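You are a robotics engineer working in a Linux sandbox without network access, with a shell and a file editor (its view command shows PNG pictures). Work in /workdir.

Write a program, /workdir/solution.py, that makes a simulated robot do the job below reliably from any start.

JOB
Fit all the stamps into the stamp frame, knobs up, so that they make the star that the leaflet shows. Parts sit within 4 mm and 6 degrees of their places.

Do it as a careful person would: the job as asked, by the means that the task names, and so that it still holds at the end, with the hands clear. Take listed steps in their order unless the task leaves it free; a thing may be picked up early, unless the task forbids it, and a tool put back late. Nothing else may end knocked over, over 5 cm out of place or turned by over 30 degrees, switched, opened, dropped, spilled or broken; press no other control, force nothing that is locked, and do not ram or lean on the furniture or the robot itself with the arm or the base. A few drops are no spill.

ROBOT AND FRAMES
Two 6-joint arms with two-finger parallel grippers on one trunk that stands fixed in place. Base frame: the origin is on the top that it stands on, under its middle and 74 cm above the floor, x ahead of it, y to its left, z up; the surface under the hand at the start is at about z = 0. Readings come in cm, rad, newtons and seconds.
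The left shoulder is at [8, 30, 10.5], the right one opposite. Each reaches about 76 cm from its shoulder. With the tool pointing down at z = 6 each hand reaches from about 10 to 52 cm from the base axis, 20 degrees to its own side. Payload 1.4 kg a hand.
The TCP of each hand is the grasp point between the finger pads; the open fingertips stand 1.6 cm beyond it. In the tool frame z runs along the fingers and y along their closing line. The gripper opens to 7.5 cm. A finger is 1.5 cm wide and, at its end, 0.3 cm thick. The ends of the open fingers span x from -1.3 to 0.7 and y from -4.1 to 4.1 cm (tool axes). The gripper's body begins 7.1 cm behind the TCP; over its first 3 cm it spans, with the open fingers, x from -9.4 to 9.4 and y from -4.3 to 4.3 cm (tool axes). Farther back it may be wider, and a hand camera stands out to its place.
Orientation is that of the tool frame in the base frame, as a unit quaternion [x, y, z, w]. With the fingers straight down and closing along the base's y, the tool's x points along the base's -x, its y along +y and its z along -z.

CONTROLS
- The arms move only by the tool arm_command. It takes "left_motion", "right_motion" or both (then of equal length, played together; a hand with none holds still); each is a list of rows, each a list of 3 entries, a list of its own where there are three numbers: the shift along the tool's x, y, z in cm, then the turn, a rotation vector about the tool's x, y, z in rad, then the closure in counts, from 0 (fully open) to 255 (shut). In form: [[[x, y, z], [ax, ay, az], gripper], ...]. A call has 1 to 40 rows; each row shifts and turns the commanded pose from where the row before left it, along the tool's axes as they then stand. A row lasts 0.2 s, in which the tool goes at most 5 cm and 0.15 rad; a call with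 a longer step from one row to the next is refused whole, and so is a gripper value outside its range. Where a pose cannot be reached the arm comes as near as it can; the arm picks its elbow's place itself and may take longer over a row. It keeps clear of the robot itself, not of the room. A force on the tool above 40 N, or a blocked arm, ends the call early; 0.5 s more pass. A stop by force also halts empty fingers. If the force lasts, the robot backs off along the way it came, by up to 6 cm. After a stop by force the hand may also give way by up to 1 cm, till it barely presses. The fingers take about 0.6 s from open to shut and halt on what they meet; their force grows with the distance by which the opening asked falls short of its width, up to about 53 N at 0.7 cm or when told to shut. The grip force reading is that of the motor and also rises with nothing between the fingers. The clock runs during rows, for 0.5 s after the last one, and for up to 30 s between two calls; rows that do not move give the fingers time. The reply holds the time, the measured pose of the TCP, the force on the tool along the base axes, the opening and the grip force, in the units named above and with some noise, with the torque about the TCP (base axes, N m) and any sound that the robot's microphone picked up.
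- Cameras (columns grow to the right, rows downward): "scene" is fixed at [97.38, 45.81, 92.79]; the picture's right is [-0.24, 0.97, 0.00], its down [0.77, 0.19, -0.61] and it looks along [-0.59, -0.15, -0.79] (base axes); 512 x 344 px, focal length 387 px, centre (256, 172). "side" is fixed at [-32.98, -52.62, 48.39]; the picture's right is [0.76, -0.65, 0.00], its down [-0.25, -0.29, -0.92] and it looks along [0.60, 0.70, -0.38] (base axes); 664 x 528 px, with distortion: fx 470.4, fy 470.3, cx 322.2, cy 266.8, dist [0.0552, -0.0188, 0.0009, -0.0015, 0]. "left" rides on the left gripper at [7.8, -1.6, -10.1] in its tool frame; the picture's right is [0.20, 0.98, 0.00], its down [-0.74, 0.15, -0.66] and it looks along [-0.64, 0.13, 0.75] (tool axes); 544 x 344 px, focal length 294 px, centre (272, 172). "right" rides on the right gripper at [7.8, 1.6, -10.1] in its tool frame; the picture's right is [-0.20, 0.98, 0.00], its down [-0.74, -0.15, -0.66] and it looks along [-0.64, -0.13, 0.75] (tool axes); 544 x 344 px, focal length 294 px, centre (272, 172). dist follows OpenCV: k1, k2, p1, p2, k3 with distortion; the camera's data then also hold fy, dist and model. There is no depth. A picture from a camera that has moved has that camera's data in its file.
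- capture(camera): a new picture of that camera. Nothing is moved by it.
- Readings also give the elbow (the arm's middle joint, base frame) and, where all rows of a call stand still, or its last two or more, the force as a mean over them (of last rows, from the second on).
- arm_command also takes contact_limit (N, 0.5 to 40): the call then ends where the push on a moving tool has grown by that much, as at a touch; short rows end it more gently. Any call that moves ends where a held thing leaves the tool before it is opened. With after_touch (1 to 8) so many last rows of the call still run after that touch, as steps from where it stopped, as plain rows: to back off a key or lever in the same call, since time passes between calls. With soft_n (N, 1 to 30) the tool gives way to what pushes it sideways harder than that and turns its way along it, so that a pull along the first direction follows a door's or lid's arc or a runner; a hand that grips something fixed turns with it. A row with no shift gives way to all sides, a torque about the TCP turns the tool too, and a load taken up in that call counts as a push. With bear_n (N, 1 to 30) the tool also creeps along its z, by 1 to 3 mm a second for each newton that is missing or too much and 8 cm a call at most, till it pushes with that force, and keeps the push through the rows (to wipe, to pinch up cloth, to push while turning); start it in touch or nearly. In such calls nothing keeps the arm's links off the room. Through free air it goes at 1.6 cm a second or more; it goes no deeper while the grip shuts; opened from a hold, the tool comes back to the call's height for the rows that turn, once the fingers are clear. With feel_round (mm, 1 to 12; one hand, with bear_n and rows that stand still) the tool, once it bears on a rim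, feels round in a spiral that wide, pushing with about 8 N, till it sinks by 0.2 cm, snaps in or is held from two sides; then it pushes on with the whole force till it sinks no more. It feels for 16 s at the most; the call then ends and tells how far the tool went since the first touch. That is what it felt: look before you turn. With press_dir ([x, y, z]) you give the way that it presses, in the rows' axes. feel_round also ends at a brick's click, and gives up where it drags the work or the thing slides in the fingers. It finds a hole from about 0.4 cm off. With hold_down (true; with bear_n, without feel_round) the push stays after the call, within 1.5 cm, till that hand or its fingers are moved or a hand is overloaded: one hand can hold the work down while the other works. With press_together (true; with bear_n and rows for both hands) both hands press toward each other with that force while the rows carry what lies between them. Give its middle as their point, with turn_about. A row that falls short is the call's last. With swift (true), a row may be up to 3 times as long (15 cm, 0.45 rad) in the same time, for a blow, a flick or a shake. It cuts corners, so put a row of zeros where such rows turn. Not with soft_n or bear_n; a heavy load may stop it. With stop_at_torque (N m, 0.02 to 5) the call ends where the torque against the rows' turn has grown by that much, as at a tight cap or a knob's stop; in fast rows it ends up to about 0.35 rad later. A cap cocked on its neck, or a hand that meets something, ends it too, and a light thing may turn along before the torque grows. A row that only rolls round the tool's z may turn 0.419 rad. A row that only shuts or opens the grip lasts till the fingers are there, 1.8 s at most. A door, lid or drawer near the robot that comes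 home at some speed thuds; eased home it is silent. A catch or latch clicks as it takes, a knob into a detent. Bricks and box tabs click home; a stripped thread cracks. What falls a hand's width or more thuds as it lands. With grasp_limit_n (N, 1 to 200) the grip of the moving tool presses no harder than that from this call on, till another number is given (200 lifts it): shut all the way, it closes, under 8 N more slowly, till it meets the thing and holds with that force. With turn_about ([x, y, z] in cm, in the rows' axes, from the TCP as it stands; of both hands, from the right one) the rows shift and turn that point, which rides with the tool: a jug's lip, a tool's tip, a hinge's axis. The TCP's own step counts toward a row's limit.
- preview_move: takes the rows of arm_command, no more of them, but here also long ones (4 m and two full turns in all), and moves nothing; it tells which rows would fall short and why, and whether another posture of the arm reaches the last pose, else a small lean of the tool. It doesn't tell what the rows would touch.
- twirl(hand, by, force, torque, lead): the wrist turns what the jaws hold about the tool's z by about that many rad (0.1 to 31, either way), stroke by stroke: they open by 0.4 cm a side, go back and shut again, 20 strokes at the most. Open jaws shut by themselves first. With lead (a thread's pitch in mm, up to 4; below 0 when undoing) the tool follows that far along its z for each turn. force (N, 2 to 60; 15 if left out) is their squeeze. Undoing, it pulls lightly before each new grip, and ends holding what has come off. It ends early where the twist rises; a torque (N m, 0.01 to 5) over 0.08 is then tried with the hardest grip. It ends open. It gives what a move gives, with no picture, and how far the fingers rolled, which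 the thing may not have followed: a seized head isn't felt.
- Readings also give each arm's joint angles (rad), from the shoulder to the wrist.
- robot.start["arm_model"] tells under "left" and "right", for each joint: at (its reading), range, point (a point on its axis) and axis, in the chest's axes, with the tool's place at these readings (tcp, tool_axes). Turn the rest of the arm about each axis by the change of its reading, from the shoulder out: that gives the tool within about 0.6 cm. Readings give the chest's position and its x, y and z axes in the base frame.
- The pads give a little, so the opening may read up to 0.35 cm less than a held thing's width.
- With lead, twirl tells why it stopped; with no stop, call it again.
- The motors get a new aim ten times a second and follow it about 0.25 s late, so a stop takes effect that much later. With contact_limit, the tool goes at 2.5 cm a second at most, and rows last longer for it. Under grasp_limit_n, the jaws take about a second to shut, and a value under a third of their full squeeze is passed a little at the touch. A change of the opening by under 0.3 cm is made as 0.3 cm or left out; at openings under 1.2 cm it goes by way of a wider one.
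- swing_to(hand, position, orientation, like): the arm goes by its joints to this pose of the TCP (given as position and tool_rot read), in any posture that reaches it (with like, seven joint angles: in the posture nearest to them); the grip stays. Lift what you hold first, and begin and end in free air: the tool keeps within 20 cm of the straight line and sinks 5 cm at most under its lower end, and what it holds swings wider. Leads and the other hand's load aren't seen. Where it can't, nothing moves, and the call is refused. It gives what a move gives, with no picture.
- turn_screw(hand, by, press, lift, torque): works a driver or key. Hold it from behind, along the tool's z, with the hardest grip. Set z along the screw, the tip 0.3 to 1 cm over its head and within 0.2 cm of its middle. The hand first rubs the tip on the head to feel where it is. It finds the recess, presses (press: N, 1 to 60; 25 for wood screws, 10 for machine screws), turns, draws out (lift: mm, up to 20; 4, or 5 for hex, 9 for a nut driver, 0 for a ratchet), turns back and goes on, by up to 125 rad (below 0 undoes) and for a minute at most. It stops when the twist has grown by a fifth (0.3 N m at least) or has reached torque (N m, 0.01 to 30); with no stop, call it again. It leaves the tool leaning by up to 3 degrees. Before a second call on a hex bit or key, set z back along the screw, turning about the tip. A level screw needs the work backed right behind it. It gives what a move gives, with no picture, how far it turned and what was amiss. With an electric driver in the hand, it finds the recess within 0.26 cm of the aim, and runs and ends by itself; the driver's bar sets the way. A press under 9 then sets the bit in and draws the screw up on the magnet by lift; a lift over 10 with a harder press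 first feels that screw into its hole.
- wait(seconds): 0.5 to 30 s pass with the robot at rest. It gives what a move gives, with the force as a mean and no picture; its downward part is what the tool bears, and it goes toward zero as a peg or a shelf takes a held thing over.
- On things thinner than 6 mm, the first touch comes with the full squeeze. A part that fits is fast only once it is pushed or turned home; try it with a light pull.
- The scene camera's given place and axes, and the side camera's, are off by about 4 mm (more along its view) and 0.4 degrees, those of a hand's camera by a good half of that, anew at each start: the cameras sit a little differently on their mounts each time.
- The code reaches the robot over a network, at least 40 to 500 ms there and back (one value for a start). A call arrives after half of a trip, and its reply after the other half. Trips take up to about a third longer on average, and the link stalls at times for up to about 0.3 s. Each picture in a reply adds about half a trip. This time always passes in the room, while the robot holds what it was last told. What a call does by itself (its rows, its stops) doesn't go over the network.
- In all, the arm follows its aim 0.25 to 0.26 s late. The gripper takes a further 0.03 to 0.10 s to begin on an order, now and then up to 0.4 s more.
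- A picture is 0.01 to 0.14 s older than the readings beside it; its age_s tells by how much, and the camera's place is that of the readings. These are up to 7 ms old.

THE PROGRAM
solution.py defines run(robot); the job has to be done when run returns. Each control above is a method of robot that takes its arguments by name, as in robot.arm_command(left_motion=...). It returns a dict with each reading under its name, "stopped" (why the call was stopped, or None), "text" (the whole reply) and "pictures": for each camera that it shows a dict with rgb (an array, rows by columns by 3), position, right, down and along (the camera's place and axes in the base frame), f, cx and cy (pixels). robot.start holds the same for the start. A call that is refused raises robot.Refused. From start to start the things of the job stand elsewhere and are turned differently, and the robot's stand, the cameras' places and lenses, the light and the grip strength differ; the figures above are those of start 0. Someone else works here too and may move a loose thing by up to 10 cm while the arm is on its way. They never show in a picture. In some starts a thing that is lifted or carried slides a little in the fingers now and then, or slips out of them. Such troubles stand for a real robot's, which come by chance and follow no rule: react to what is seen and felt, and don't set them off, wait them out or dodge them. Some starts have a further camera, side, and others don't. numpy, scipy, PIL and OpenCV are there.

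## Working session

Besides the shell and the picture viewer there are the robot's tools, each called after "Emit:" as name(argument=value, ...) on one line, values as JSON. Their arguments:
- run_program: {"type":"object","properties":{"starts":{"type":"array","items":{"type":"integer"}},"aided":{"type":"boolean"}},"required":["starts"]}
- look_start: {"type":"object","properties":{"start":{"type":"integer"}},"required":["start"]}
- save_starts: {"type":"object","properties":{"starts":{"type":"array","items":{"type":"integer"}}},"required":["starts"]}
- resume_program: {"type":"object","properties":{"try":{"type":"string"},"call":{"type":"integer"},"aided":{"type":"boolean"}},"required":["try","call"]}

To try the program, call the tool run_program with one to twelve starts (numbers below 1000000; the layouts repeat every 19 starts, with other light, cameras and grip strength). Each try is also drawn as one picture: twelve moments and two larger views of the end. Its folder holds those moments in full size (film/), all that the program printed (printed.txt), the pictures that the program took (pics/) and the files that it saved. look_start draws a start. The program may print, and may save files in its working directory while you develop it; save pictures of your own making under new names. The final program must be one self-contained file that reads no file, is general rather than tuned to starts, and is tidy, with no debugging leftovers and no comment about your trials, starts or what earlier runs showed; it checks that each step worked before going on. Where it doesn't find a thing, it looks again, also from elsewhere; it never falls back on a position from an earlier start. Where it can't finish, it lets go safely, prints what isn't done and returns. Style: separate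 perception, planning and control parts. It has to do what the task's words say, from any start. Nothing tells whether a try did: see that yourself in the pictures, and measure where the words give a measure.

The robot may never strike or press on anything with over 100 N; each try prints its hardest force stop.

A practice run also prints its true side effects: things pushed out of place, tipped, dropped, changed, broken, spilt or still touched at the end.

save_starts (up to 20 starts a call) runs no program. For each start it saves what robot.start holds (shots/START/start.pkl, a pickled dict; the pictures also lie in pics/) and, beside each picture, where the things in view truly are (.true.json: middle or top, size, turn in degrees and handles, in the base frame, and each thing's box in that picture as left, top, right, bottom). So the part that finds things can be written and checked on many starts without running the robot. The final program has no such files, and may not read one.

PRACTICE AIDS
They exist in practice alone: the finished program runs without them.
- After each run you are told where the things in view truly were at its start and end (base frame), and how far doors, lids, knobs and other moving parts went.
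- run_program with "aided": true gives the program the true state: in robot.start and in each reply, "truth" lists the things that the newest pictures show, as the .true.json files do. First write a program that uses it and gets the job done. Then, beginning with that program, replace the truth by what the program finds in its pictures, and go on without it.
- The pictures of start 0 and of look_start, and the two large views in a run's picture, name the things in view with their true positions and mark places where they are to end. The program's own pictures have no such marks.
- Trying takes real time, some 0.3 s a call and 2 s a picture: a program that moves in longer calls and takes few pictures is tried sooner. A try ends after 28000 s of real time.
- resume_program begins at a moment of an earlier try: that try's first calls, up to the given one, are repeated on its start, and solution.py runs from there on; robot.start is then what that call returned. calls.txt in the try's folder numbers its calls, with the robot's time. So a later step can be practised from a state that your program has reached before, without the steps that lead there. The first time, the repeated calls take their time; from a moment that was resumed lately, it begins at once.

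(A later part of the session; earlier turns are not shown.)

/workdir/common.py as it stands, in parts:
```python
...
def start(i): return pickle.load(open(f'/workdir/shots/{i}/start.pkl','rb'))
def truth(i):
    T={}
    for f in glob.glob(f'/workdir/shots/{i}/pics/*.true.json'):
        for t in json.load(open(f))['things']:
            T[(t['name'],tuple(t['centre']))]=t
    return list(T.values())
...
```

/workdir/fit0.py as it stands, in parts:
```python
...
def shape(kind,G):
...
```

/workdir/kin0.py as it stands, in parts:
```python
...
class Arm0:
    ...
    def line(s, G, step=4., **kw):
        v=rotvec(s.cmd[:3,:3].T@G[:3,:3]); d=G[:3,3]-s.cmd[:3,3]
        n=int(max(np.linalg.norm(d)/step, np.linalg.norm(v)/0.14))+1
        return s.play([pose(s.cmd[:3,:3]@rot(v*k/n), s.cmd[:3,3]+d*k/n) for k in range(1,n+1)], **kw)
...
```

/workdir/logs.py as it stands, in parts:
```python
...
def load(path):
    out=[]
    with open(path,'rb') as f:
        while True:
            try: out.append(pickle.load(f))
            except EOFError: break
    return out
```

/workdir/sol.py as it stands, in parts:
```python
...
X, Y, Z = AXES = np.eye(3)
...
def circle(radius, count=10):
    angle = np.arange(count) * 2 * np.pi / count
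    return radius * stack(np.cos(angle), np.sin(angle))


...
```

```bash
cd /workdir && cat src/d_pictures.py; cat src/z_steps.py; cat build.py rec.py ed.py
```

```text
# ======================================================================================
# Perception: pictures and the fitting of shapes to them
# ======================================================================================

DIRECTIONS = 12                   # edges are sorted into so many directions
# Hue (degrees in the plane of log R/G and log B/G), its spread, and the least saturation.
HUES = {"blue": (122, 30, 0.2), "teal": (183, 25, 0.3), "red": (-2, 17, 0.3),
        "yellow": (-82, 15, 0.4), "wood": (-42, 20, 0.38)}


def ramp(values, low, high):
    return np.clip((values - low) / (high - low), 0, 1)


def camera_pose(shot):
    axes = np.array([shot["right"], shot["down"], shot["along"]]).T
    return pose(shot["position"], Rotation.from_matrix(axes).as_matrix())


class Picture:
    """One picture of a hand's camera, with the maps that the fitting reads."""

    def __init__(self, shot):
        rgb = cv2.GaussianBlur(shot["rgb"].astype(np.float32), (0, 0), 0.6)
        self.focal, self.centre = shot["f"], np.array([shot["cx"], shot["cy"]]) - 0.5
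        self.size = np.array(rgb.shape[1::-1])
        self.lab = cv2.cvtColor(rgb / 255, cv2.COLOR_RGB2Lab)
        self.colours = self.colour_maps(rgb)
        self.noise, self.texture, self.edge_distance = self.edge_maps()
        self.uncover()

    @staticmethod
    def colour_maps(rgb):
        level = np.log(rgb + 12)
        a, b = level[..., 0] - level[..., 1], level[..., 2] - level[..., 1]
        hue, saturation = np.degrees(np.arctan2(b, a)), np.hypot(a, b)
        maps = {name: ramp(np.abs((hue - middle + 180) % 360 - 180), 1.4 * spread, 0.7 * spread)
                * ramp(saturation, 0.7 * least, 1.3 * least)
                for name, (middle, spread, least) in HUES.items()}
        maps["white"] = ramp(saturation, 0.4, 0.2) * ramp(rgb.max(2), 45, 80)
        return maps

    def edge_maps(self):
        """The grain, how busy each spot is, and the distance to an edge of each direction."""
        gx, gy = cv2.Sobel(self.lab, -1, 1, 0) / 8, cv2.Sobel(self.lab, -1, 0, 1) / 8
        xx, yy, xy = (cv2.GaussianBlur(np.einsum("ijk,ijk->ij", a, b), (0, 0), 0.7)
                      for a, b in ((gx, gx), (gy, gy), (gx, gy)))
        angle, strength = np.arctan2(2 * xy, xx - yy) / 2, np.sqrt(np.hypot(xx - yy, 2 * xy))
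        noise = max(0.35, float(np.median(strength)))
        v, u = np.indices(strength.shape, np.float32)
        dx, dy = np.cos(angle), np.sin(angle)
        crest = strength > 3 * noise
        for s in (1, -1):
            crest &= strength >= cv2.remap(strength, u + s * dx, v + s * dy, cv2.INTER_LINEAR)
        bins = np.where(crest, np.floor(angle / np.pi * DIRECTIONS) % DIRECTIONS, -1)
        distance = [cv2.distanceTransform(((bins != k) & (bins != (k - 1) % DIRECTIONS))
                                          .astype(np.uint8), cv2.DIST_L2, 3)
                    for k in range(DIRECTIONS)]
        return noise, cv2.blur(crest.astype(np.float32), (21, 21)), np.array(distance)

    def uncover(self):
        self.clear = np.zeros(self.size[::-1], np.uint8)
        self.clear[3:-3, 3:-3] = 1

    def cover(self, hulls):
        """Rules out the pixels behind these convex point sets, given in the camera's frame."""
        for hull in hulls:
            outline = cv2.convexHull(np.round(self.pixels(hull)).astype(np.int32))
            cv2.fillConvexPoly(self.clear, outline, 0)
            cv2.polylines(self.clear, [outline], True, 0, 9)

    def pixels(self, points):
        return self.centre + self.focal * points[..., :2] / np.maximum(points[..., 2:], 0.05)

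    def cells(self, points):
        """Array indices of the pixels that show these points of the camera's frame."""
        uv = np.clip(self.pixels(points) + 0.5, 0, self.size - 1).astype(int)
        return uv[..., 1], uv[..., 0]

    def shows(self, points):
        return self.clear[self.cells(points)] > 0

    def share(self, colour, points, unseen=0.0):
        """How much of the points (..., n, 3) shows the colour."""
        cells = self.cells(points)
        return np.where(self.clear[cells], self.colours[colour][cells], unseen).mean(-1)

    def edge_gap(self, points, normals):
        """How many pixels each point lies from an edge that runs across its normal."""
        bins = np.round(np.arctan2(normals[..., 1], normals[..., 0]) / np.pi * DIRECTIONS)
        return self.edge_distance[(bins.astype(int) % DIRECTIONS, *self.cells(points))]

    def nearest_edges(self, pixels, normals, spread):
        """Along each normal: how far off the likeliest edge lies, and how clear it is (0 to 1)."""
        steps = np.arange(-7, 7.1, 0.5)
        line = pixels[:, None] + steps[:, None] * normals[:, None]
        aside = normals[:, None, ::-1] * [1.5, -1.5]
        profile = sum(cv2.remap(self.lab, (line + k * aside).astype(np.float32), None,
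                                cv2.INTER_CUBIC, borderMode=cv2.BORDER_REPLICATE)
                      for k in (-1, 0, 1)) / 3
        slope = norm(profile[:, 2:] - profile[:, :-2])
        before, here, after = slope[:, :-2], slope[:, 1:-1], slope[:, 2:]
        offset = steps[2:-2] + (before - after) / np.minimum(before - 2 * here + after, -1e-6) / 4
        peak = (here >= before) & (here >= after)
        merit = peak * here / (here + 10 * self.noise) * np.exp(-(steps[2:-2] / spread) ** 2 / 2)
        best = np.arange(len(pixels)), merit.argmax(1)
        clarity = here[best] ** 2 / (here[best] ** 2 + (3 * self.noise) ** 2)
        return np.where(peak[best], offset[best], 0), clarity * peak[best]


@dataclass
class Fit:
    """A shape fitted to a picture, as a twist in its own frame from where it was expected."""
    twist: np.ndarray
    information: np.ndarray       # what the edges alone say about the twist
    pull: np.ndarray              # that information times the twist that they ask for
    seen: float                   # the share of its outline that is in view
    matched: float                # the share of that which lies on edges of the picture
    colour: float                 # the share of its patches in view that have their colour
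    surprise: float               # how far the twist is from the expected, in deviations
    doubt: float                  # how many pixels off it could have been expected

    @property
    def convincing(self):
        """The wider the search and the poorer the colour (as in glare), the more must match."""
        needed = 0.55 + 0.13 * ramp(self.doubt, 2, 8) + 0.12 * ramp(self.colour, 0.5, 0.2)
        return self.matched > needed and self.surprise < 6


def facing_edges(shape, eye):
    """The edge samples that face an eye given in the shape's frame, a knob's outline included."""
    edges = shape.edges[((eye - shape.edges[:, 0]) * shape.edges[:, 2]).sum(1) > 0]
    if shape.is_stamp and norm(eye[:2]) > 0.3 * eye[2]:
        aside = (KNOB_RADIUS - 0.01) * unit(np.cross(eye, Z))
        edges = np.vstack([edges, [(s * aside + z * Z, Z, eye)
                                   for s in (1, -1) for z in (2.4, 2.8, 3.2)]])
    return edges


def likeness(picture, shape, edges, poses, tolerance):
    """How well the shape at each pose (in the camera's frame) agrees with the picture."""
    rotations = np.swapaxes(poses[:, :3, :3], 1, 2)
    points, tangents = apply(poses, edges[:, 0]), edges[:, 1] @ rotations
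    along = tangents[..., :2] * points[..., 2:] - points[..., :2] * tangents[..., 2:]
    reach = 1.5 + tolerance * picture.focal / np.maximum(points[..., 2], 1)
    near = np.maximum(0, 1 - picture.edge_gap(points, along[..., ::-1] * [1, -1]) / reach)
    facing = ((edges[:, 2] @ rotations) * points).sum(-1) < 0
    score = (np.where(picture.shows(points), near, 0.35) * facing).sum(1) / (facing.sum(1) + 1e-9)
    for colour, patch in shape.patches.items():
        score += 0.6 * picture.share(colour, apply(poses, patch), 0.4) / len(shape.patches)
        if shape.around is not None:
            score -= 0.3 * picture.share(colour, apply(poses, shape.around), 0.3)
    return score


def edge_rates(picture, placed, edges):
    """Pixels and normals of the edge samples, and how a twist of the shape moves them across."""
    points, tangents = apply(placed, edges[:, 0]), edges[:, 1] @ placed[:3, :3].T
    along = unit(tangents[:, :2] * points[:, 2:] - points[:, :2] * tangents[:, 2:])
    normals = along[:, ::-1] * [1, -1]
    across = np.c_[normals, -(normals * points[:, :2]).sum(1) / points[:, 2]]
    across = (across * picture.focal / points[:, 2:]) @ placed[:3, :3]
    return picture.pixels(points), normals, np.c_[across, np.cross(edges[:, 0], across)]


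def rough_twist(picture, shape, edges, expected, covariance, rates, doubt):
    """Scatters twists over the uncertainty, then again and again closer round the best of them."""
    random = np.random.default_rng(0)
    prior, stiffness = np.linalg.inv(covariance), rates.T @ rates / len(rates)
    size = apply(expected, edges[:, 0])[:, 2].mean() / picture.focal
    edges, best, spread = edges[::max(1, len(edges) // 45)], np.zeros((1, 6)), 1.5 * covariance
    for pixels in np.geomspace(doubt, 1, 3 + int(1.3 * np.log2(doubt))):
        scatter = random.standard_normal((int(min(150 + 20 * pixels, 600)), 6))
        twists = np.vstack([best, np.resize(best, scatter.shape) + scatter @ np.linalg.cholesky(spread).T])
        score = likeness(picture, shape, edges, expected @ from_twist(twists), 0.7 * pixels * size)
        best = twists[np.argsort(0.002 * ((twists @ prior) * twists).sum(1) - score)[:len(twists) // 20]]
        spread = np.linalg.inv(3 * prior + stiffness / (0.3 * pixels) ** 2)
    return best[0]


def fit_shape(picture, shape, expected, covariance, blockers):
    """Fits a shape expected at a pose in the camera's frame; None if too little of it shows."""
    def in_view(placed, points, own):
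        points = apply(placed, points)
        shown = picture.shows(points)
        solids = np.vstack([blockers, move_solids(placed, shape.solids, -own)])
        shown[shown] = in_sight(np.zeros(3), points[shown], solids)
        return shown

    def view(twist):
        placed = expected @ from_twist(twist)
        edges = facing_edges(shape, inverse(placed)[:3, 3])
        return placed, edges[in_view(placed, edges[:, 0], 0.09)], len(edges)

    twist, prior = np.zeros(6), np.linalg.inv(covariance)
    placed, edges, total = view(twist)
    if len(edges) < 12:
        return None
    rates = edge_rates(picture, placed, edges)[2]
    doubt = np.sqrt(((rates @ covariance) * rates).sum(1).mean())
    if doubt > 2:
        twist = rough_twist(picture, shape, edges, expected, covariance, rates, doubt)
    for step, spread in enumerate(np.minimum([2.5, 2.5, 2, 1.5, 1.2], 1 + doubt)):
        if step % 2 == 0:
            placed, edges, total = view(twist)
            if len(edges) < 12:
                return None
        pixels, normals, rates = edge_rates(picture, expected @ from_twist(twist), edges)
        offsets, clarity = picture.nearest_edges(pixels, normals, spread)
        wanted = offsets + rates @ twist
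        for _ in range(3):
            misses = wanted - rates @ twist
            weights = clarity / (1 + (misses / (0.6 * spread)) ** 2)
            information, pull = rates.T @ (rates * weights[:, None]), rates.T @ (weights * wanted)
            twist = np.linalg.solve(information + prior, pull)
    placed = expected @ from_twist(twist)
    shades = [picture.colours[colour][picture.cells(apply(placed, patch))][in_view(placed, patch, 0.2)]
              for colour, patch in shape.patches.items()]
    shades = np.concatenate(shades + [[0.5]])
    matched = ramp(picture.edge_gap(apply(placed, edges[:, 0]), normals), 2.5, 1.5)
    return Fit(twist, information, pull, len(edges) / total,
               float(np.mean(matched * ramp(np.abs(misses), 2.0, 1.0))),
               float(shades.mean()), float(np.sqrt(twist @ prior @ twist)), doubt)


def likely_poses(picture, camera, shape, spots, yaws, tolerance, count):
    """The best few level poses of a shape among spots and yaws, no two of them close together."""
    if not len(spots):
        return []
    edges, to_camera = shape.edges[::max(1, len(shape.edges) // 45)], inverse(camera)
    scores = np.array([likeness(picture, shape, edges, to_camera @ pose(spots, about(Z, yaw)),
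                                tolerance) for yaw in yaws])
    found = []
    while len(found) < count and scores.max() > 0.7:
        k, spot = np.unravel_index(scores.argmax(), scores.shape)
        found.append(pose(spots[spot], about(Z, yaws[k])))
        alike = np.cos(shape.turns * (yaws - yaws[k])) > 0.8
        scores[np.ix_(alike, norm(spots - spots[spot]) < 3)] = 0
    return found


import pickle, time
class Recorder:
    def __init__(self, robot):
        self._r = robot; self.start = robot.start; self.Refused = robot.Refused
        self.n = 0; self.f = open('log.pkl', 'wb'); self.note = None
        pickle.dump(('start', {}, dict(robot.start), 0, None), self.f)
    def __getattr__(self, name):
        fn = getattr(self._r, name)
        def call(**kw):
            t = time.time(); r = fn(**kw); self.n += 1
            pickle.dump((name, kw, dict(r), time.time() - t, self.note), self.f); self.f.flush()
            return r
        return call
def run(robot):
    robot=Recorder(robot); w=World(robot.start); side='left'; m=w.arms[side]; cmd=read_pose(robot.start,side); out=[]
    def go(qs,rest,tag):
        nonlocal cmd; rows=[]
        for T in chain(m.base,np.array(qs))[0]:
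            t=to_twist(inverse(cmd)@T); rows.append([t[:3].tolist(),t[3:].tolist(),150]); cmd=T
        r=robot.arm_command(left_motion=rows+[[[0,0,0],[0,0,0],150]]*rest)
        out.append((tag,qs[-1],joints_of(m.base,read_pose(r,side)),r['t'],r['left_wrist_force']))
    rng=np.random.default_rng(1); q=m.joints.copy()
    for p in ([32,30,9],[42,20,9]):
        g=joints_of(m.base,tool_pose(p,0.4)); go(list(np.linspace(q,g,12)[1:]),1,'far'); q=g
        go([q],0,'still'); go([q],0,'still')
        for k in range(36):
            d=rng.normal(size=6)*[.15,.15,.15,.008,.008,.008]*(1 if k%3 else 4)
            q=joints_of(m.base,tool_pose(p,0.4)@from_twist(d)); go([q],k%2,'step')
            if k%6==0: go([q],0,'still')
    pickle.dump(out,open('steps.pkl','wb'))
import glob,sys
src=''.join(open(f).read() for f in sorted(glob.glob('/workdir/src/[a-y]_*.py'))).rstrip()+'\n'
open('/workdir/sol.py','w').write(src)
if len(sys.argv)>1:
    open('/workdir/solution.py','w').write(src+('\n\n'+open('/workdir/src/z_'+sys.argv[1]+'.py').read() if sys.argv[1]!='final' else ''))
import pickle, time
class Recorder:
    def __init__(self, robot):
        self._r = robot; self.start = robot.start; self.Refused = robot.Refused
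        self.n = 0; self.f = open('log.pkl', 'wb'); self.note = None
        pickle.dump(('start', {}, dict(robot.start), 0, None), self.f)
    def __getattr__(self, name):
        fn = getattr(self._r, name)
        def call(**kw):
            t = time.time(); r = fn(**kw); self.n += 1
            pickle.dump((name, kw, dict(r), time.time() - t, self.note), self.f); self.f.flush()
            return r
        return call
def sub(f,a,b):
    f='/workdir/src/'+f if '/' not in f else f
    s=open(f).read(); assert s.count(a)==1,(f,s.count(a),a); open(f,'w').write(s.replace(a,b))
def between(f,a,b,new):
    f='/workdir/src/'+f if '/' not in f else f
    s=open(f).read(); i=s.index(a); j=s.index(b,i) if b else len(s); open(f,'w').write(s[:i]+new+s[j:])
```

```bash
cd /workdir && ls runs runs/005_start3 && cat > t17.py <<'E'
import pickle,numpy as np
np.set_printoptions(precision=1,suppress=True,linewidth=200)
import logs
for s in (3,10):
    o=pickle.load(open(f'runs/005_start{s}/steps.pkl','rb'))
    pc=None;pr=None
    for tag,c,r,t,f in o[:46]:
        if pc is not None: print(tag.ljust(5),'dcmd',1e3*(c-pc),'dread',1e3*(r-pr),'err',1e3*(r-c),round(t,1))
        pc,pr=c,r
    print()
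E
python t17.py; cat logs.py viz.py p1.py common.py
```

```text
runs:
002_start7
003_start0
004_start0
004_start12
004_start5
004_start6
005_start10
005_start3

runs/005_start3:
calls.txt
film
film.png
log.pkl
pics
printed.txt
solution.py
steps.pkl
still dcmd [0. 0. 0. 0. 0. 0.] dread [0. 0. 0. 0. 0. 0.] err [-6.5  9.6  2.8 -1.6 -9.5 -7.9] 3.8
still dcmd [0. 0. 0. 0. 0. 0.] dread [-0.  -0.4  0.4 -0.1  0.  -0. ] err [-6.5  9.2  3.3 -1.7 -9.5 -7.9] 4.6
step  dcmd [  5.2  26.2 -15.6  30.7  29.6  -8.5] dread [ 5.9  8.7 -7.8 25.5 30.6 -1.9] err [-5.9 -8.2 11.1 -6.9 -8.5 -1.3] 5.4
still dcmd [0. 0. 0. 0. 0. 0.] dread [ 1.   0.4 -0.  -0.3 -0.   1. ] err [-4.9 -7.9 11.1 -7.2 -8.6 -0.3] 6.2
step  dcmd [ -9.5 -24.4  15.8 -33.3 -31.9  -0.2] dread [ -2.5  -1.4  -3.8 -21.6 -18.5  -1. ] err [ 2.1 15.1 -8.6  4.4  4.9 -1.1] 7.2
step  dcmd [ 0.9  0.7 -5.9  4.4 -2.3  7.7] dread [-1.8 -4.5  1.8 -0.1 -5.7  2.5] err [-0.7  9.9 -0.9 -0.   1.5 -6.3] 8.0
step  dcmd [  4.7  56.5 -54.3  41.1  -0.4 -30. ] dread [  4.1  31.2 -40.   33.1   1.  -20.7] err [ -1.3 -15.4  13.4  -8.    2.9   3.1] 8.9
step  dcmd [  4.6 -38.6  36.  -36.7   7.6  35.2] dread [  2.9 -11.9  14.4 -22.3   2.4  29.6] err [-3.  11.3 -8.2  6.3 -2.3 -2.5] 9.7
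step  dcmd [ -5.8 -29.9  33.4  -6.8 -19.7  -9.4] dread [  0.2 -32.7  36.6  -7.3  -9.6  -1.8] err [ 3.1  8.5 -5.   5.8  7.8  5.1] 10.7
step  dcmd [ 30.1  -2.5   1.8 -36.5  28.6  57.1] dread [ 22.7  -2.1   2.2 -36.4  14.4  48.9] err [-4.4  8.8 -4.6  5.9 -6.5 -3.1] 11.5
still dcmd [0. 0. 0. 0. 0. 0.] dread [0. 0. 0. 0. 0. 0.] err [-4.4  8.8 -4.6  5.9 -6.5 -3.1] 12.3
step  dcmd [-26.9  13.9 -13.9  37.7 -12.3 -44.5] dread [-21.4  -0.9  -0.5  26.9  -4.7 -39.8] err [ 1.1 -5.9  8.8 -4.9  1.1  1.7] 13.3
step  dcmd [-4.7  0.4  3.1  4.2  5.  -4.8] dread [-3.2  2.2 -1.5  5.5  1.1 -3.2] err [ 2.6 -4.1  4.2 -3.6 -2.8  3.2] 14.1
step  dcmd [ 34.9 -44.   61.4 -61.9  11.3  40.6] dread [ 24.3 -27.6  51.4 -53.    7.   30.5] err [-8.  12.4 -5.8  5.3 -7.  -7. ] 15.1
step  dcmd [-30.9  44.  -70.   67.3  -7.7 -36.9] dread [-17.   22.5 -52.9  54.2  -2.2 -27.1] err [ 5.8 -9.1 11.3 -7.8 -1.6  2.8] 15.9
step  dcmd [ -8.9   1.5  -4.2   6.8 -13.  -10.3] dread [-9.6  4.2 -5.6  6.7 -4.8 -7.7] err [ 5.1 -6.4 10.  -7.9  6.6  5.4] 16.9
step  dcmd [-32.4 -11.9  26.2 -42.5 -18.4  12.9] dread [-31.9   0.9   5.  -28.6 -19.2   1.3] err [  5.7   6.4 -11.2   6.    5.8  -6.2] 17.7
still dcmd [0. 0. 0. 0. 0. 0.] dread [-0.4 -0.3  0.7 -0.4 -0.  -0.4] err [  5.3   6.1 -10.4   5.6   5.8  -6.6] 18.5
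step  dcmd [41.  -2.2  0.2  8.8 26.6  2.9] dread [32.2  0.5  0.6  2.9 15.9  9.3] err [ -3.4   8.8 -10.1  -0.4  -4.9  -0.1] 19.5
step  dcmd [ -4.1   7.1 -13.6  22.6  -4.2 -17.4] dread [  0.7  -0.6   2.4  16.3  -0.7 -13.5] err [ 1.3  1.1  6.  -6.7 -1.4  3.8] 20.3
step  dcmd [-9.6  9.8 -3.6 24.9 -3.2 66.1] dread [-6.8  1.4  0.5 22.1 -2.1 58.6] err [ 4.1 -7.3 10.1 -9.6 -0.3 -3.7] 21.5
step  dcmd [ 11.6 -12.1  -0.1 -28.1   3.6 -67.2] dread [  5.6   0.9  -5.2 -11.4   3.  -54. ] err [-1.9  5.6  4.9  7.1 -0.9  9.5] 22.3
step  dcmd [ -5.5  -1.8  17.6 -17.6   0.3  13.5] dread [ -4.3  -0.    2.5 -16.9  -2.    2. ] err [ -0.7   7.4 -10.2   7.9  -3.2  -2. ] 23.3
step  dcmd [ 22.2 -36.4  16.3  20.4  -1.7 -17.2] dread [ 20.3 -29.9  14.6   9.4   0.9 -12.2] err [ -2.6  13.9 -12.   -3.1  -0.5   3. ] 24.1
still dcmd [0. 0. 0. 0. 0. 0.] dread [ 0.5 -2.9  0.8  0.1  0.3  0.5] err [ -2.1  11.  -11.2  -3.   -0.2   3.4] 24.9
step  dcmd [-16.6  34.8 -26.4 -10.1   1.5   5.4] dread [-12.2  15.2  -9.2  -4.   -0.4  -2. ] err [ 2.3 -8.6  6.1  3.1 -2.1 -3.9] 25.9
step  dcmd [  1.9  17.4 -24.9  34.  -10.8  15.2] dread [  0.   21.4 -26.1  26.4  -3.1  12.2] err [ 0.4 -4.6  4.9 -4.5  5.6 -6.9] 26.6
step  dcmd [ -8.7   6.9 -18.9 -10.8  30.5 -33.7] dread [ -2.7   3.1 -14.5  -2.3  18.1 -23. ] err [ 6.4 -8.4  9.2  4.1 -6.8  3.8] 27.6
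step  dcmd [  7.4 -14.6  37.1 -17.3 -11.7  32.1] dread [  3.5  -0.9  16.5 -11.8  -2.6  25.9] err [  2.5   5.4 -11.3   9.5   2.4  -2.4] 28.4
step  dcmd [ -1.7  -3.6  -1.    0.4 -18.1  -8.8] dread [ -1.4  -1.3   4.8  -3.8 -16.1  -3.3] err [ 2.8  7.6 -5.5  5.3  4.3  3.1] 29.4
step  dcmd [-1.8 -4.3  7.7  4.6 -5.1 34.8] dread [-1.4 -3.7  6.2  1.  -2.6 27.3] err [ 3.3  8.2 -7.   1.7  6.8 -4.5] 30.2
still dcmd [0. 0. 0. 0. 0. 0.] dread [-0.3  0.4 -0.4  0.1  0.  -0.3] err [ 3.   8.6 -7.4  1.7  6.8 -4.8] 31.0
step  dcmd [ 12.9   3.1  -6.6  -0.7  23.7 -37.2] dread [  6.7   1.7  -1.7   2.1  13.9 -28.1] err [-3.1  7.3 -2.5  4.5 -3.1  4.3] 32.0
step  dcmd [-14.6  14.4 -20.9  13.8 -10.2   0.3] dread [-6.9  1.1 -2.7  3.  -4.2 -2.6] err [ 4.5 -6.  15.7 -6.3  2.9  1.4] 32.8
step  dcmd [-24.6  53.6 -21.   14.3 -37.1 -34.2] dread [-24.1  44.2 -24.9  13.  -33.7 -26.8] err [  5.  -15.5  11.9  -7.6   6.3   8.9] 33.8
step  dcmd [ 28.3 -61.1  40.6 -33.7  38.7  34.6] dread [ 19.4 -28.9  16.9 -17.   27.3  20.1] err [ -3.8  16.7 -11.8   9.   -5.1  -5.7] 34.7
step  dcmd [ -0.6  11.7 -15.3  12.    7.9  -9.8] dread [ 0.7 -2.8  2.6  1.   6.  -1.6] err [-2.4  2.1  6.1 -2.  -7.1  2.5] 35.7
step  dcmd [ -56.9  -32.4   24.9   -1.  -103.3   -9.8] dread [-48.3 -22.8   9.6   1.8 -86.9  -9.2] err [ 6.1 11.8 -9.2  0.7  9.3  3.1] 36.5
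still dcmd [0. 0. 0. 0. 0. 0.] dread [-0.6 -2.2  1.3 -1.   0.2 -0.5] err [ 5.5  9.5 -7.9 -0.3  9.5  2.6] 37.3
step  dcmd [ 57.7  17.4 -15.4  -5.4  96.   11.4] dread [43.7  0.3  1.4 -2.1 74.4  8.8] err [ -8.5  -7.5   8.8   3.  -12.1  -0. ] 38.3
step  dcmd [19.8 12.4 -2.1  6.5  9.  28.3] dread [22.8  9.7 -4.6  2.5 10.9 22.8] err [ -5.5 -10.3   6.3  -1.  -10.2  -5.5] 39.1
step  dcmd [ -21.7  -56.7  101.3 -110.9  -58.8  -31. ] dread [ -10.8  -29.1   83.9 -102.9  -39.5  -18.2] err [  5.4  17.3 -11.    7.    9.1   7.3] 40.0
step  dcmd [ -5.4  35.9 -88.6  93.9  38.3   7.6] dread [ -5.1   4.7 -62.1  76.7  21.4   0.5] err [  5.6 -13.9  15.4 -10.2  -7.8   0.2] 40.9
step  dcmd [12.8  7.1 -0.7  6.4 16.1 19.7] dread [ 6.2 11.3 -3.9  8.9 15.9 16.2] err [-0.9 -9.6 12.3 -7.8 -8.  -3.3] 41.8
far   dcmd [ 255.7  426.7 -570.4  143.2   -4.6  246.4] dread [ 254.3  424.5 -571.1  142.8   -6.1  246.1] err [ -2.4 -11.8  11.7  -8.2  -9.5  -3.6] 44.8

still dcmd [0. 0. 0. 0. 0. 0.] dread [-0.  -0.4  0.4 -0.1  0.  -0. ] err [  3.5  16.8 -16.1  12.9  -3.9 -14.3] 3.9
still dcmd [0. 0. 0. 0. 0. 0.] dread [-0.3  0.1  0.3 -0.4  0.  -0.3] err [  3.1  16.9 -15.8  12.5  -3.9 -14.6] 4.7
step  dcmd [  5.2  26.2 -15.6  30.7  29.6  -8.5] dread [ 1.8  1.9  2.3 15.2 23.5  0.2] err [ -0.2  -7.4   2.1  -3.  -10.   -6. ] 5.6
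still dcmd [0. 0. 0. 0. 0. 0.] dread [ 0.5 -1.1  0.9 -1.7  0.3  0.5] err [ 0.3 -8.5  3.  -4.7 -9.7 -5.5] 6.4
step  dcmd [ -9.5 -24.4  15.8 -33.3 -31.9  -0.2] dread [ -3.8  -1.7   1.3 -19.6 -13.4   2.2] err [  6.   14.1 -11.6   9.    8.9  -3.1] 7.4
step  dcmd [ 0.9  0.7 -5.9  4.4 -2.3  7.7] dread [ 0.1  1.  -1.1  1.8 -2.3  2.1] err [ 5.1 14.4 -6.8  6.4  8.9 -8.7] 8.3
step  dcmd [  4.7  56.5 -54.3  41.1  -0.4 -30. ] dread [  3.   35.  -38.   30.7  -3.6 -15.5] err [ 3.5 -7.1  9.6 -4.1  5.6  5.9] 9.5
step  dcmd [  4.6 -38.6  36.  -36.7   7.6  35.2] dread [ -2.8 -18.7  18.  -27.6  -0.4  23.8] err [-3.9 12.8 -8.4  5.  -2.3 -5.4] 10.4
step  dcmd [ -5.8 -29.9  33.4  -6.8 -19.7  -9.4] dread [ -1.  -30.7  32.4  -5.1  -9.6  -1. ] err [ 0.9 12.  -9.3  6.7  7.8  2.9] 11.5
step  dcmd [ 30.1  -2.5   1.8 -36.5  28.6  57.1] dread [ 21.7  -7.    7.8 -37.9  10.2  42.2] err [ -7.5   7.5  -3.3   5.2 -10.6 -12. ] 12.4
still dcmd [0. 0. 0. 0. 0. 0.] dread [ 0.3 -0.1 -0.3  0.4  0.   0.3] err [ -7.1   7.4  -3.6   5.6 -10.6 -11.6] 13.2
step  dcmd [-26.9  13.9 -13.9  37.7 -12.3 -44.5] dread [-13.2  -0.   -0.2  22.3  -2.  -21.4] err [ 6.6 -6.5 10.1 -9.9 -0.2 11.5] 14.2
step  dcmd [-4.7  0.4  3.1  4.2  5.  -4.8] dread [ -3.8  -0.8   1.4   6.    3.  -10.1] err [ 7.5 -7.8  8.5 -8.1 -2.2  6.1] 15.1
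step  dcmd [ 34.9 -44.   61.4 -61.9  11.3  40.6] dread [ 24.4 -14.8  35.7 -43.8   8.1  28.6] err [ -3.   21.5 -17.2  10.   -5.3  -5.9] 16.1
step  dcmd [-30.9  44.  -70.   67.3  -7.7 -36.9] dread [-21.9  11.1 -40.1  50.9  -1.9 -24.2] err [  6.  -11.5  12.6  -6.5   0.4   6.8] 17.0
step  dcmd [ -8.9   1.5  -4.2   6.8 -13.  -10.3] dread [-10.4   1.5  -3.6   5.1  -6.5 -12.4] err [  4.5 -11.4  13.3  -8.1   6.9   4.8] 18.0
step  dcmd [-32.4 -11.9  26.2 -42.5 -18.4  12.9] dread [-30.    3.1  -2.1 -27.4 -16.7   5.1] err [  6.9   3.6 -15.    7.    8.6  -3. ] 18.9
still dcmd [0. 0. 0. 0. 0. 0.] dread [-0.  -0.4  0.4 -0.  -0.  -0. ] err [  6.8   3.2 -14.6   6.9   8.6  -3.1] 19.7
step  dcmd [41.  -2.2  0.2  8.8 26.6  2.9] dread [28.   0.2  6.6  2.4  9.1  1.2] err [-6.2  5.5 -8.3  0.5 -8.9 -4.8] 20.8
step  dcmd [ -4.1   7.1 -13.6  22.6  -4.2 -17.4] dread [-0.1  0.5 -0.3 14.  -0.  -2.1] err [-2.2 -1.1  5.  -8.2 -4.8 10.5] 21.6
step  dcmd [-9.6  9.8 -3.6 24.9 -3.2 66.1] dread [-6.   0.9  0.9 24.4 -0.3 47.3] err [  1.5 -10.    9.5  -8.7  -1.8  -8.3] 22.6
step  dcmd [ 11.6 -12.1  -0.1 -28.1   3.6 -67.2] dread [  4.8   0.3  -1.2 -19.    1.4 -56.7] err [-5.3  2.4  8.4  0.4 -4.   2.2] 23.5
step  dcmd [ -5.5  -1.8  17.6 -17.6   0.3  13.5] dread [ -3.   -0.3   2.3 -14.2  -0.3   7.3] err [-2.8  3.9 -6.9  3.8 -4.6 -4.1] 24.5
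step  dcmd [ 22.2 -36.4  16.3  20.4  -1.7 -17.2] dread [ 20.7 -35.4  22.1   7.3   0.9 -11.8] err [-4.3  5.  -1.2 -9.2 -1.9  1.3] 25.4
still dcmd [0. 0. 0. 0. 0. 0.] dread [ 0.2  1.  -0.3  1.3 -0.3  2.2] err [-4.1  6.  -1.5 -7.9 -2.2  3.5] 26.2
step  dcmd [-16.6  34.8 -26.4 -10.1   1.5   5.4] dread [ -9.5  20.9 -13.2  -1.8  -0.9  -1.2] err [ 3.  -7.9 11.7  0.5 -4.6 -3.1] 27.3
step  dcmd [  1.9  17.4 -24.9  34.  -10.8  15.2] dread [ -0.2  13.1 -18.3  22.9  -2.6  11.9] err [  0.9 -12.2  18.4 -10.6   3.6  -6.4] 28.2
step  dcmd [ -8.7   6.9 -18.9 -10.8  30.5 -33.7] dread [ -7.4  11.9 -24.5  -0.8  20.1 -25.8] err [ 2.2 -7.2 12.8 -0.6 -6.8  1.5] 29.2
step  dcmd [  7.4 -14.6  37.1 -17.3 -11.7  32.1] dread [  1.6  -1.3  16.  -13.1  -4.2  22. ] err [-3.6  6.  -8.4  3.6  0.7 -8.5] 30.1
step  dcmd [ -1.7  -3.6  -1.    0.4 -18.1  -8.8] dread [  0.2   1.5  -1.    2.1 -10.5   2.2] err [-1.7 11.1 -8.4  5.3  8.3  2.5] 31.1
step  dcmd [-1.8 -4.3  7.7  4.6 -5.1 34.8] dread [-2.1 -7.  11.7 -1.7 -6.6 24.5] err [-1.9  8.5 -4.4 -1.   6.8 -7.8] 32.1
still dcmd [0. 0. 0. 0. 0. 0.] dread [ 0.6 -0.4  0.5 -0.1 -0.   0.6] err [-1.3  8.1 -4.  -1.1  6.8 -7.1] 32.9
step  dcmd [ 12.9   3.1  -6.6  -0.7  23.7 -37.2] dread [  8.6   0.9  -0.3   1.5  13.9 -25.8] err [-5.5  5.8  2.3  1.1 -3.1  4.3] 34.0
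step  dcmd [-14.6  14.4 -20.9  13.8 -10.2   0.3] dread [-3.7  0.7 -8.3  5.3 -1.7 -1.7] err [ 5.4 -7.8 14.9 -7.4  5.5  2.2] 34.8
step  dcmd [-24.6  53.6 -21.   14.3 -37.1 -34.2] dread [-28.3  54.  -23.6  13.7 -35.1 -31. ] err [ 1.7 -7.3 12.4 -7.9  7.5  5.4] 35.9
step  dcmd [ 28.3 -61.1  40.6 -33.7  38.7  34.6] dread [ 20.6 -36.5  15.9 -21.3  22.7  25.3] err [ -5.9  17.3 -12.3   4.4  -8.5  -3.9] 36.7
step  dcmd [ -0.6  11.7 -15.3  12.    7.9  -9.8] dread [-1.9  0.6 -0.2  4.4  5.4 -1.9] err [ -7.2   6.1   2.9  -3.3 -11.    4. ] 37.7
step  dcmd [ -56.9  -32.4   24.9   -1.  -103.3   -9.8] dread [-44.1 -25.3  10.7  -0.7 -84.5  -4.7] err [  5.6  13.2 -11.4  -3.1   7.7   9.1] 38.6
still dcmd [0. 0. 0. 0. 0. 0.] dread [ 0.9  1.2 -1.2  2.1  1.8  0.8] err [  6.5  14.5 -12.6  -1.    9.5   9.9] 39.4
step  dcmd [ 57.7  17.4 -15.4  -5.4  96.   11.4] dread [47.1  1.7 -1.6  0.4 78.4 -0.4] err [-4.2 -1.2  1.2  4.8 -8.1 -1.9] 40.5
step  dcmd [19.8 12.4 -2.1  6.5  9.  28.3] dread [18.1  3.7  2.3 -0.9  7.3 26.3] err [ -5.9 -10.    5.6  -2.6  -9.9  -3.9] 41.3
step  dcmd [ -21.7  -56.7  101.3 -110.9  -58.8  -31. ] dread [-11.  -24.6  79.1 -99.1 -44.1 -20.3] err [  4.9  22.2 -16.6   9.2   4.9   6.8] 42.4
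step  dcmd [ -5.4  35.9 -88.6  93.9  38.3   7.6] dread [ -1.8   1.6 -62.5  77.   28.    1.4] err [  8.4 -12.1   9.5  -7.7  -5.4   0.6] 43.2
step  dcmd [12.8  7.1 -0.7  6.4 16.1 19.7] dread [ 3.6 13.6 -3.2  7.7 13.6 16. ] err [-0.7 -5.6  7.  -6.5 -8.  -3.2] 44.3
far   dcmd [ 255.7  426.7 -570.4  143.2   -4.6  246.4] dread [ 253.   420.8 -566.   144.1   -5.1  240.5] err [ -3.5 -11.5  11.4  -5.6  -8.4  -9.1] 47.3

import pickle
def load(path):
    out=[]
    with open(path,'rb') as f:
        while True:
            try: out.append(pickle.load(f))
            except EOFError: break
    return out
from sol import *
import sol
def overlay(look,shot,sc=1.5,all_=True):
    im=cv2.resize(shot['rgb'][...,::-1],None,fx=sc,fy=sc,interpolation=cv2.INTER_CUBIC); pic=look.picture
    cam=inverse(look.arm.camera.placed()); txt=[]
    for c in cv2.findContours(pic.clear,cv2.RETR_LIST,cv2.CHAIN_APPROX_SIMPLE)[0]: cv2.polylines(im,[(c*sc).astype(np.int32)],True,(255,0,255),1)
    for b in look.world.things()+[look.arm.fingers]:
        if b is look.arm.fingers and b not in look.fits: continue
        P=cam@b.placed(); e=facing_edges(b.shape,inverse(P)[:3,3]); pts=apply(P,e[:,0]); ok=pts[:,2]>2
        if b is not look.arm.fingers: ok&=pic.shows(pts)&in_sight(np.zeros(3),pts,np.vstack([look.blockers(b),move_solids(P,b.shape.solids,-.09)]))
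        if not ok.any(): continue
        f=look.fits.get(b); col=(0,255,0) if f else (0,0,255) if b.missed else (0,200,255)
        uv=pic.pixels(pts[ok])
        for p in uv: cv2.circle(im,tuple(np.round(((p+.5)*sc-.5)*16).astype(int)),12,col,-1,cv2.LINE_AA,4)
        if f: txt.append((uv.mean(0)*sc,f'{b.shape.name[0]}{f.matched*100:.0f}/{f.colour*100:.0f}'))
    im=np.ascontiguousarray(im[::-1,::-1])
    for p,t in txt:
        o=(int(im.shape[1]-p[0]),int(im.shape[0]-p[1])); cv2.putText(im,t,o,0,.4,(0,0,0),3,cv2.LINE_AA); cv2.putText(im,t,o,0,.4,(255,255,255),1,cv2.LINE_AA)
    return im
def truth_poses(things):
    out=[]
    for t in things:
        k={'stamp frame':'frame','small square stamp':'sq','large triangle stamp':'lt','small triangle stamp':'st'}.get(t['name'],'ysq' if 'square' in t['name'] else None)
        if k is None: continue
        R=about(Z,np.radians(t['yaw'])); c=np.r_[t['centre'][:2],t['centre'][2]]
        if k=='lt': c=c+R@[0,-4.96/6,0]
        if k=='st': c=c+R@[-4.91/6,-4.91/6,0]; R=R@about(Z,np.radians(135))
        out.append((k,pose(c,R)))
    return out
KIND={'blue':'sq','white':'lt','red':'st','teal':'st','frame':'frame','yellow':'ysq'}
import sys,time; from viz import *; from logs import load; from mont import montage
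np.set_printoptions(precision=2,suppress=True,linewidth=200)
L=load(sys.argv[1]+'/log.pkl'); S=L[0][2]; w=World(S); ims=[];lab=[]
a,b=(int(sys.argv[2]),int(sys.argv[3])) if len(sys.argv)>2 else (0,999)
def obs(i,side,shot):
    t=time.time(); look=w.observe(w.arms[side],shot)
    print(i,side[0],f'{time.time()-t:.2f}s',len(w.stamps),' '.join(f'{k.shape.name[:2]}{"*" if k.sightings==1 else ""}{f.matched*100:.0f}' for k,f in look.fits.items()),'| missed',[k.shape.name for k in w.things() if k.missed])
    if a<=i<=b: ims.append(overlay(look,shot,1.1)); lab.append(f'{i} {side}')
for side in w.arms: obs(0,side,S['pictures'][side])
for i,(n,kw,r,dt,note) in enumerate(L[1:],1):
    if 't' in r:
        for side,arm in w.arms.items(): arm.opening=r[side+'_grip_width']; arm.moved_to(read_pose(r,side))
    if n=='capture' and kw['camera'] in w.arms: obs(i,kw['camera'],r['pictures'][kw['camera']])
tp=truth_poses(S['truth'])
for b_ in w.things():
    P=b_.placed(); c=[(norm(T[:2,3]-P[:2,3]),T) for k,T in tp if k==KIND.get(b_.shape.name)]
    d,T=min(c,key=lambda x:x[0]) if c else (99,P); per=360/b_.shape.turns
    print(b_.shape.name,b_.sightings,P[:3,3],round(np.degrees(yaw_of(P)),1),(P[:2,3]-T[:2,3]),round((np.degrees(yaw_of(P)-yaw_of(T))+per/2)%per-per/2,1))
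print(w.red_on_right,[s.name for s in w.lacking()])
for arm in w.arms.values(): print(np.degrees(arm.error[:6]),np.degrees(arm.error[12:18]),arm.error[18:21],np.degrees(arm.error[21:]),to_twist(inverse(arm.mount)@arm.camera.pose),arm.fingers.pose[:3,3])
if ims: montage(ims,3,'v/a.png',lab)
import pickle, json, glob, numpy as np, cv2
def start(i): return pickle.load(open(f'/workdir/shots/{i}/start.pkl','rb'))
def truth(i):
    T={}
    for f in glob.glob(f'/workdir/shots/{i}/pics/*.true.json'):
        for t in json.load(open(f))['things']:
            T[(t['name'],tuple(t['centre']))]=t
    return list(T.values())
def project(p,X):
    X=np.asarray(X,float); d=X-p['position']
    z=d@p['along']; x=d@p['right']/z; y=d@p['down']/z
    if 'dist' in p:
        k1,k2,p1,p2,k3=p['dist']; r2=x*x+y*y; s=1+k1*r2+k2*r2*r2+k3*r2**3
        x,y=x*s+2*p1*x*y+p2*(r2+2*x*x), y*s+p1*(r2+2*y*y)+2*p2*x*y
    return np.stack([p['cx']+p['f']*x,p['cy']+p.get('fy',p['f'])*y],-1)
def ortho(p,x0,x1,y0,y1,z,res):
    xs=np.arange(x1,x0,-res); ys=np.arange(y1,y0,-res)
    X,Y=np.meshgrid(xs,ys,indexing='ij')
    uv=project(p,np.stack([X,Y,X*0+z],-1)).astype(np.float32)
    return cv2.remap(p['rgb'],uv[...,0],uv[...,1],cv2.INTER_CUBIC)
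```

```bash
cd /workdir && cat > t18.py <<'E'
from common import *
from viz import *
np.set_printoptions(precision=2,suppress=True,linewidth=200)
S=start(0); print(np.array(S['arm_model']['left']['range']))
for i in range(19):
    T=truth(i); f=[t for t in T if t['name']=='stamp frame'][0]
    print(i,np.round(f['centre'][:2]),round(f['yaw']),'side' in start(i)['pictures'],[ (t['name'][:14],np.round(t['centre'][:2]).tolist()) for t in T if 'stamp' not in t['name']])
E
python t18.py; cat > t19.py <<'E'
import pickle,numpy as np,cv2
img=np.full((600,1200,3),255,np.uint8)
for s,col in ((3,(0,0,255)),(10,(255,0,0))):
    o=pickle.load(open(f'runs/005_start{s}/steps.pkl','rb'))
    for j in range(6):
        X=[];Y=[]
        for a,b in zip(o,o[1:]):
            if b[0]=='far': continue
            x=1e3*(b[1][j]-a[2][j]); y=1e3*(b[2][j]-a[2][j]); X.append(x);Y.append(y)
            ox,oy=200+400*(j%3),150+300*(j//3)
            if abs(x)<38 and abs(y)<29: cv2.circle(img,(int(ox+5*x),int(oy-5*y)),2,col,-1)
            cv2.line(img,(ox-190,oy),(ox+190,oy),(0,0,0)); cv2.line(img,(ox-140,oy+140),(ox+140,oy-140),(200,200,200))
        X=np.array(X);Y=np.array(Y); best=[]
        for F in np.arange(2,20,.5):
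            for w in (.01,.5,.8,1,1.3,1.6,2):
                r=Y-(X-F*np.tanh(X/(F*w))); best.append((r.std(),F,w,r.mean(),r[np.abs(Y)<15].std()))
        print(s,j,np.round(min(best),2))
cv2.imwrite('v/a.png',img)
E
python t19.py
```

```text
[[-2.58  3.02]
 [-1.54  2.06]
 [ 0.    0.  ]
 [ 0.03  3.05]
 [-1.54  1.54]
 [ 0.03  3.11]
 [-2.06  2.06]]
0 [31. 30.] -90 True []
1 [32. 30.] -83 True []
2 [ 35. -27.] -85 True []
3 [31. 20.] -89 True []
4 [ 27. -18.] -98 True []
5 [36. 21.] -179 True []
6 [34. 10.] -87 True []
7 [27. 28.] -89 True []
8 [ 30. -22.] -94 True []
9 [28. 20.] -87 True []
10 [ 31. -20.] -90 True []
11 [ 36. -20.] -89 True []
12 [ 31. -10.] -90 True []
13 [ 32. -21.] -89 True []
14 [32. 20.] -96 True []
15 [ 31. -20.] -90 True []
16 [ 34. -17.] -88 True []
17 [34. 30.] -87 True []
18 [ 30. -19.] -89 True []
3 0 [1.7  5.   1.3  0.19 1.63]
3 1 [ 2.78 15.    1.    0.76  2.28]
3 2 [ 3.43 10.    0.8   0.74  3.12]
3 3 [2.29 7.5  1.3  0.11 2.33]
3 4 [ 2.22  7.5   1.   -0.1   2.21]
3 5 [ 2.63  5.5   1.   -0.4   2.36]
10 0 [1.75 5.5  1.   0.02 1.7 ]
10 1 [ 3.12 14.5   0.8   0.9   2.78]
10 2 [ 4.65 12.    0.8   1.15  3.14]
10 3 [ 3.02  7.5   1.   -0.11  2.67]
10 4 [ 2.2   7.5   1.   -0.36  2.04]
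10 5 [ 2.66  7.    0.8  -0.76  2.61]
```

View /workdir/v/a.png

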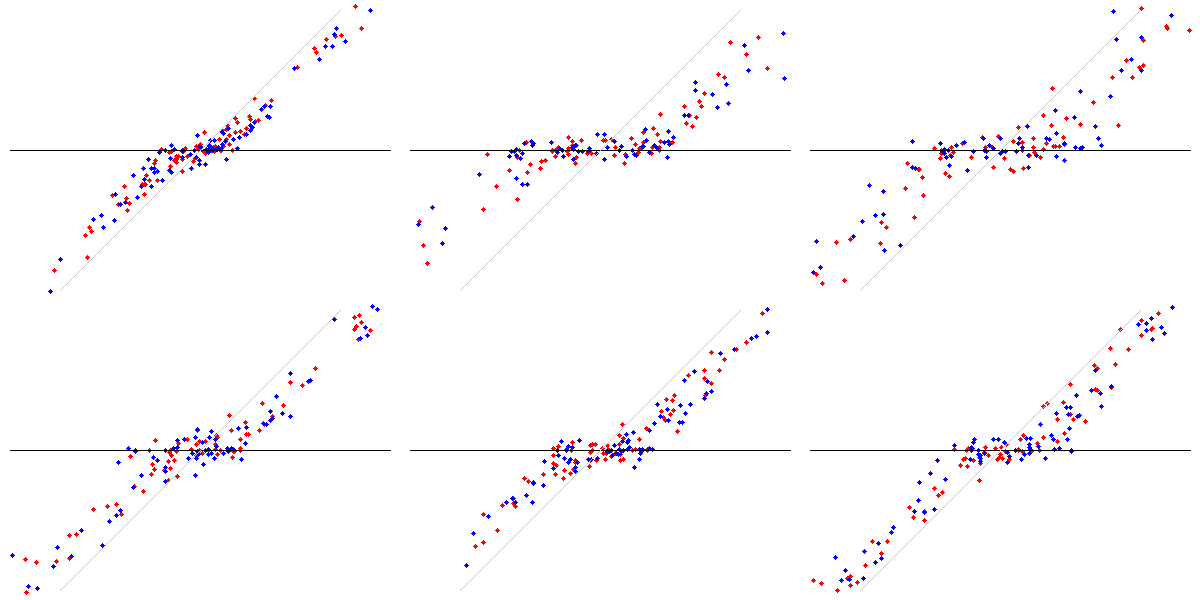

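```bash
cd /workdir && python - <<'E'
from common import *
ims=[cv2.resize(start(i)['pictures']['scene']['rgb'][...,::-1],None,fx=1.4,fy=1.4,interpolation=cv2.INTER_CUBIC) for i in (17,1,2,6)]
h=min(i.shape[0] for i in ims); w=min(i.shape[1] for i in ims); ims=[i[:h,:w] for i in ims]
cv2.imwrite('v/a.png',np.vstack([np.hstack(ims[:2]),np.hstack(ims[2:])]))
for i in (17,1,7):
    print(i,[(t['name'][:7],np.round(t['centre'][:2]).astype(int).tolist()) for t in truth(i)])
E
```

```text
17 [('stamp f', [34, 30]), ('small s', [8, 13]), ('small s', [57, 80]), ('small s', [27, -11]), ('small s', [60, 72]), ('large t', [11, -14]), ('large t', [29, 53]), ('large t', [44, 1]), ('large t', [18, 67]), ('small t', [55, -1]), ('small t', [26, 82]), ('small t', [30, 2]), ('small t', [47, 54]), ('small t', [17, 14]), ('small t', [33, 11]), ('small t', [58, 61])]
1 [('stamp f', [32, 30]), ('small s', [14, 12]), ('small s', [40, 84]), ('small s', [10, -5]), ('small s', [9, 51]), ('large t', [32, -15]), ('large t', [40, 51]), ('large t', [47, 9]), ('large t', [31, 68]), ('small t', [33, 12]), ('small t', [18, 78]), ('small t', [38, -5]), ('small t', [65, 63]), ('small t', [57, 0]), ('small t', [38, -24]), ('small t', [18, 64])]
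7 [('stamp f', [27, 28]), ('small s', [54, 3]), ('small s', [35, 65]), ('small s', [36, 12]), ('small s', [18, 76]), ('large t', [26, 8]), ('large t', [34, 53]), ('large t', [45, 9]), ('large t', [17, 61]), ('small t', [17, 0]), ('small t', [44, 65]), ('small t', [12, -10]), ('small t', [46, 56]), ('small t', [24, -9]), ('small t', [42, -17]), ('small t', [65, 64])]
```

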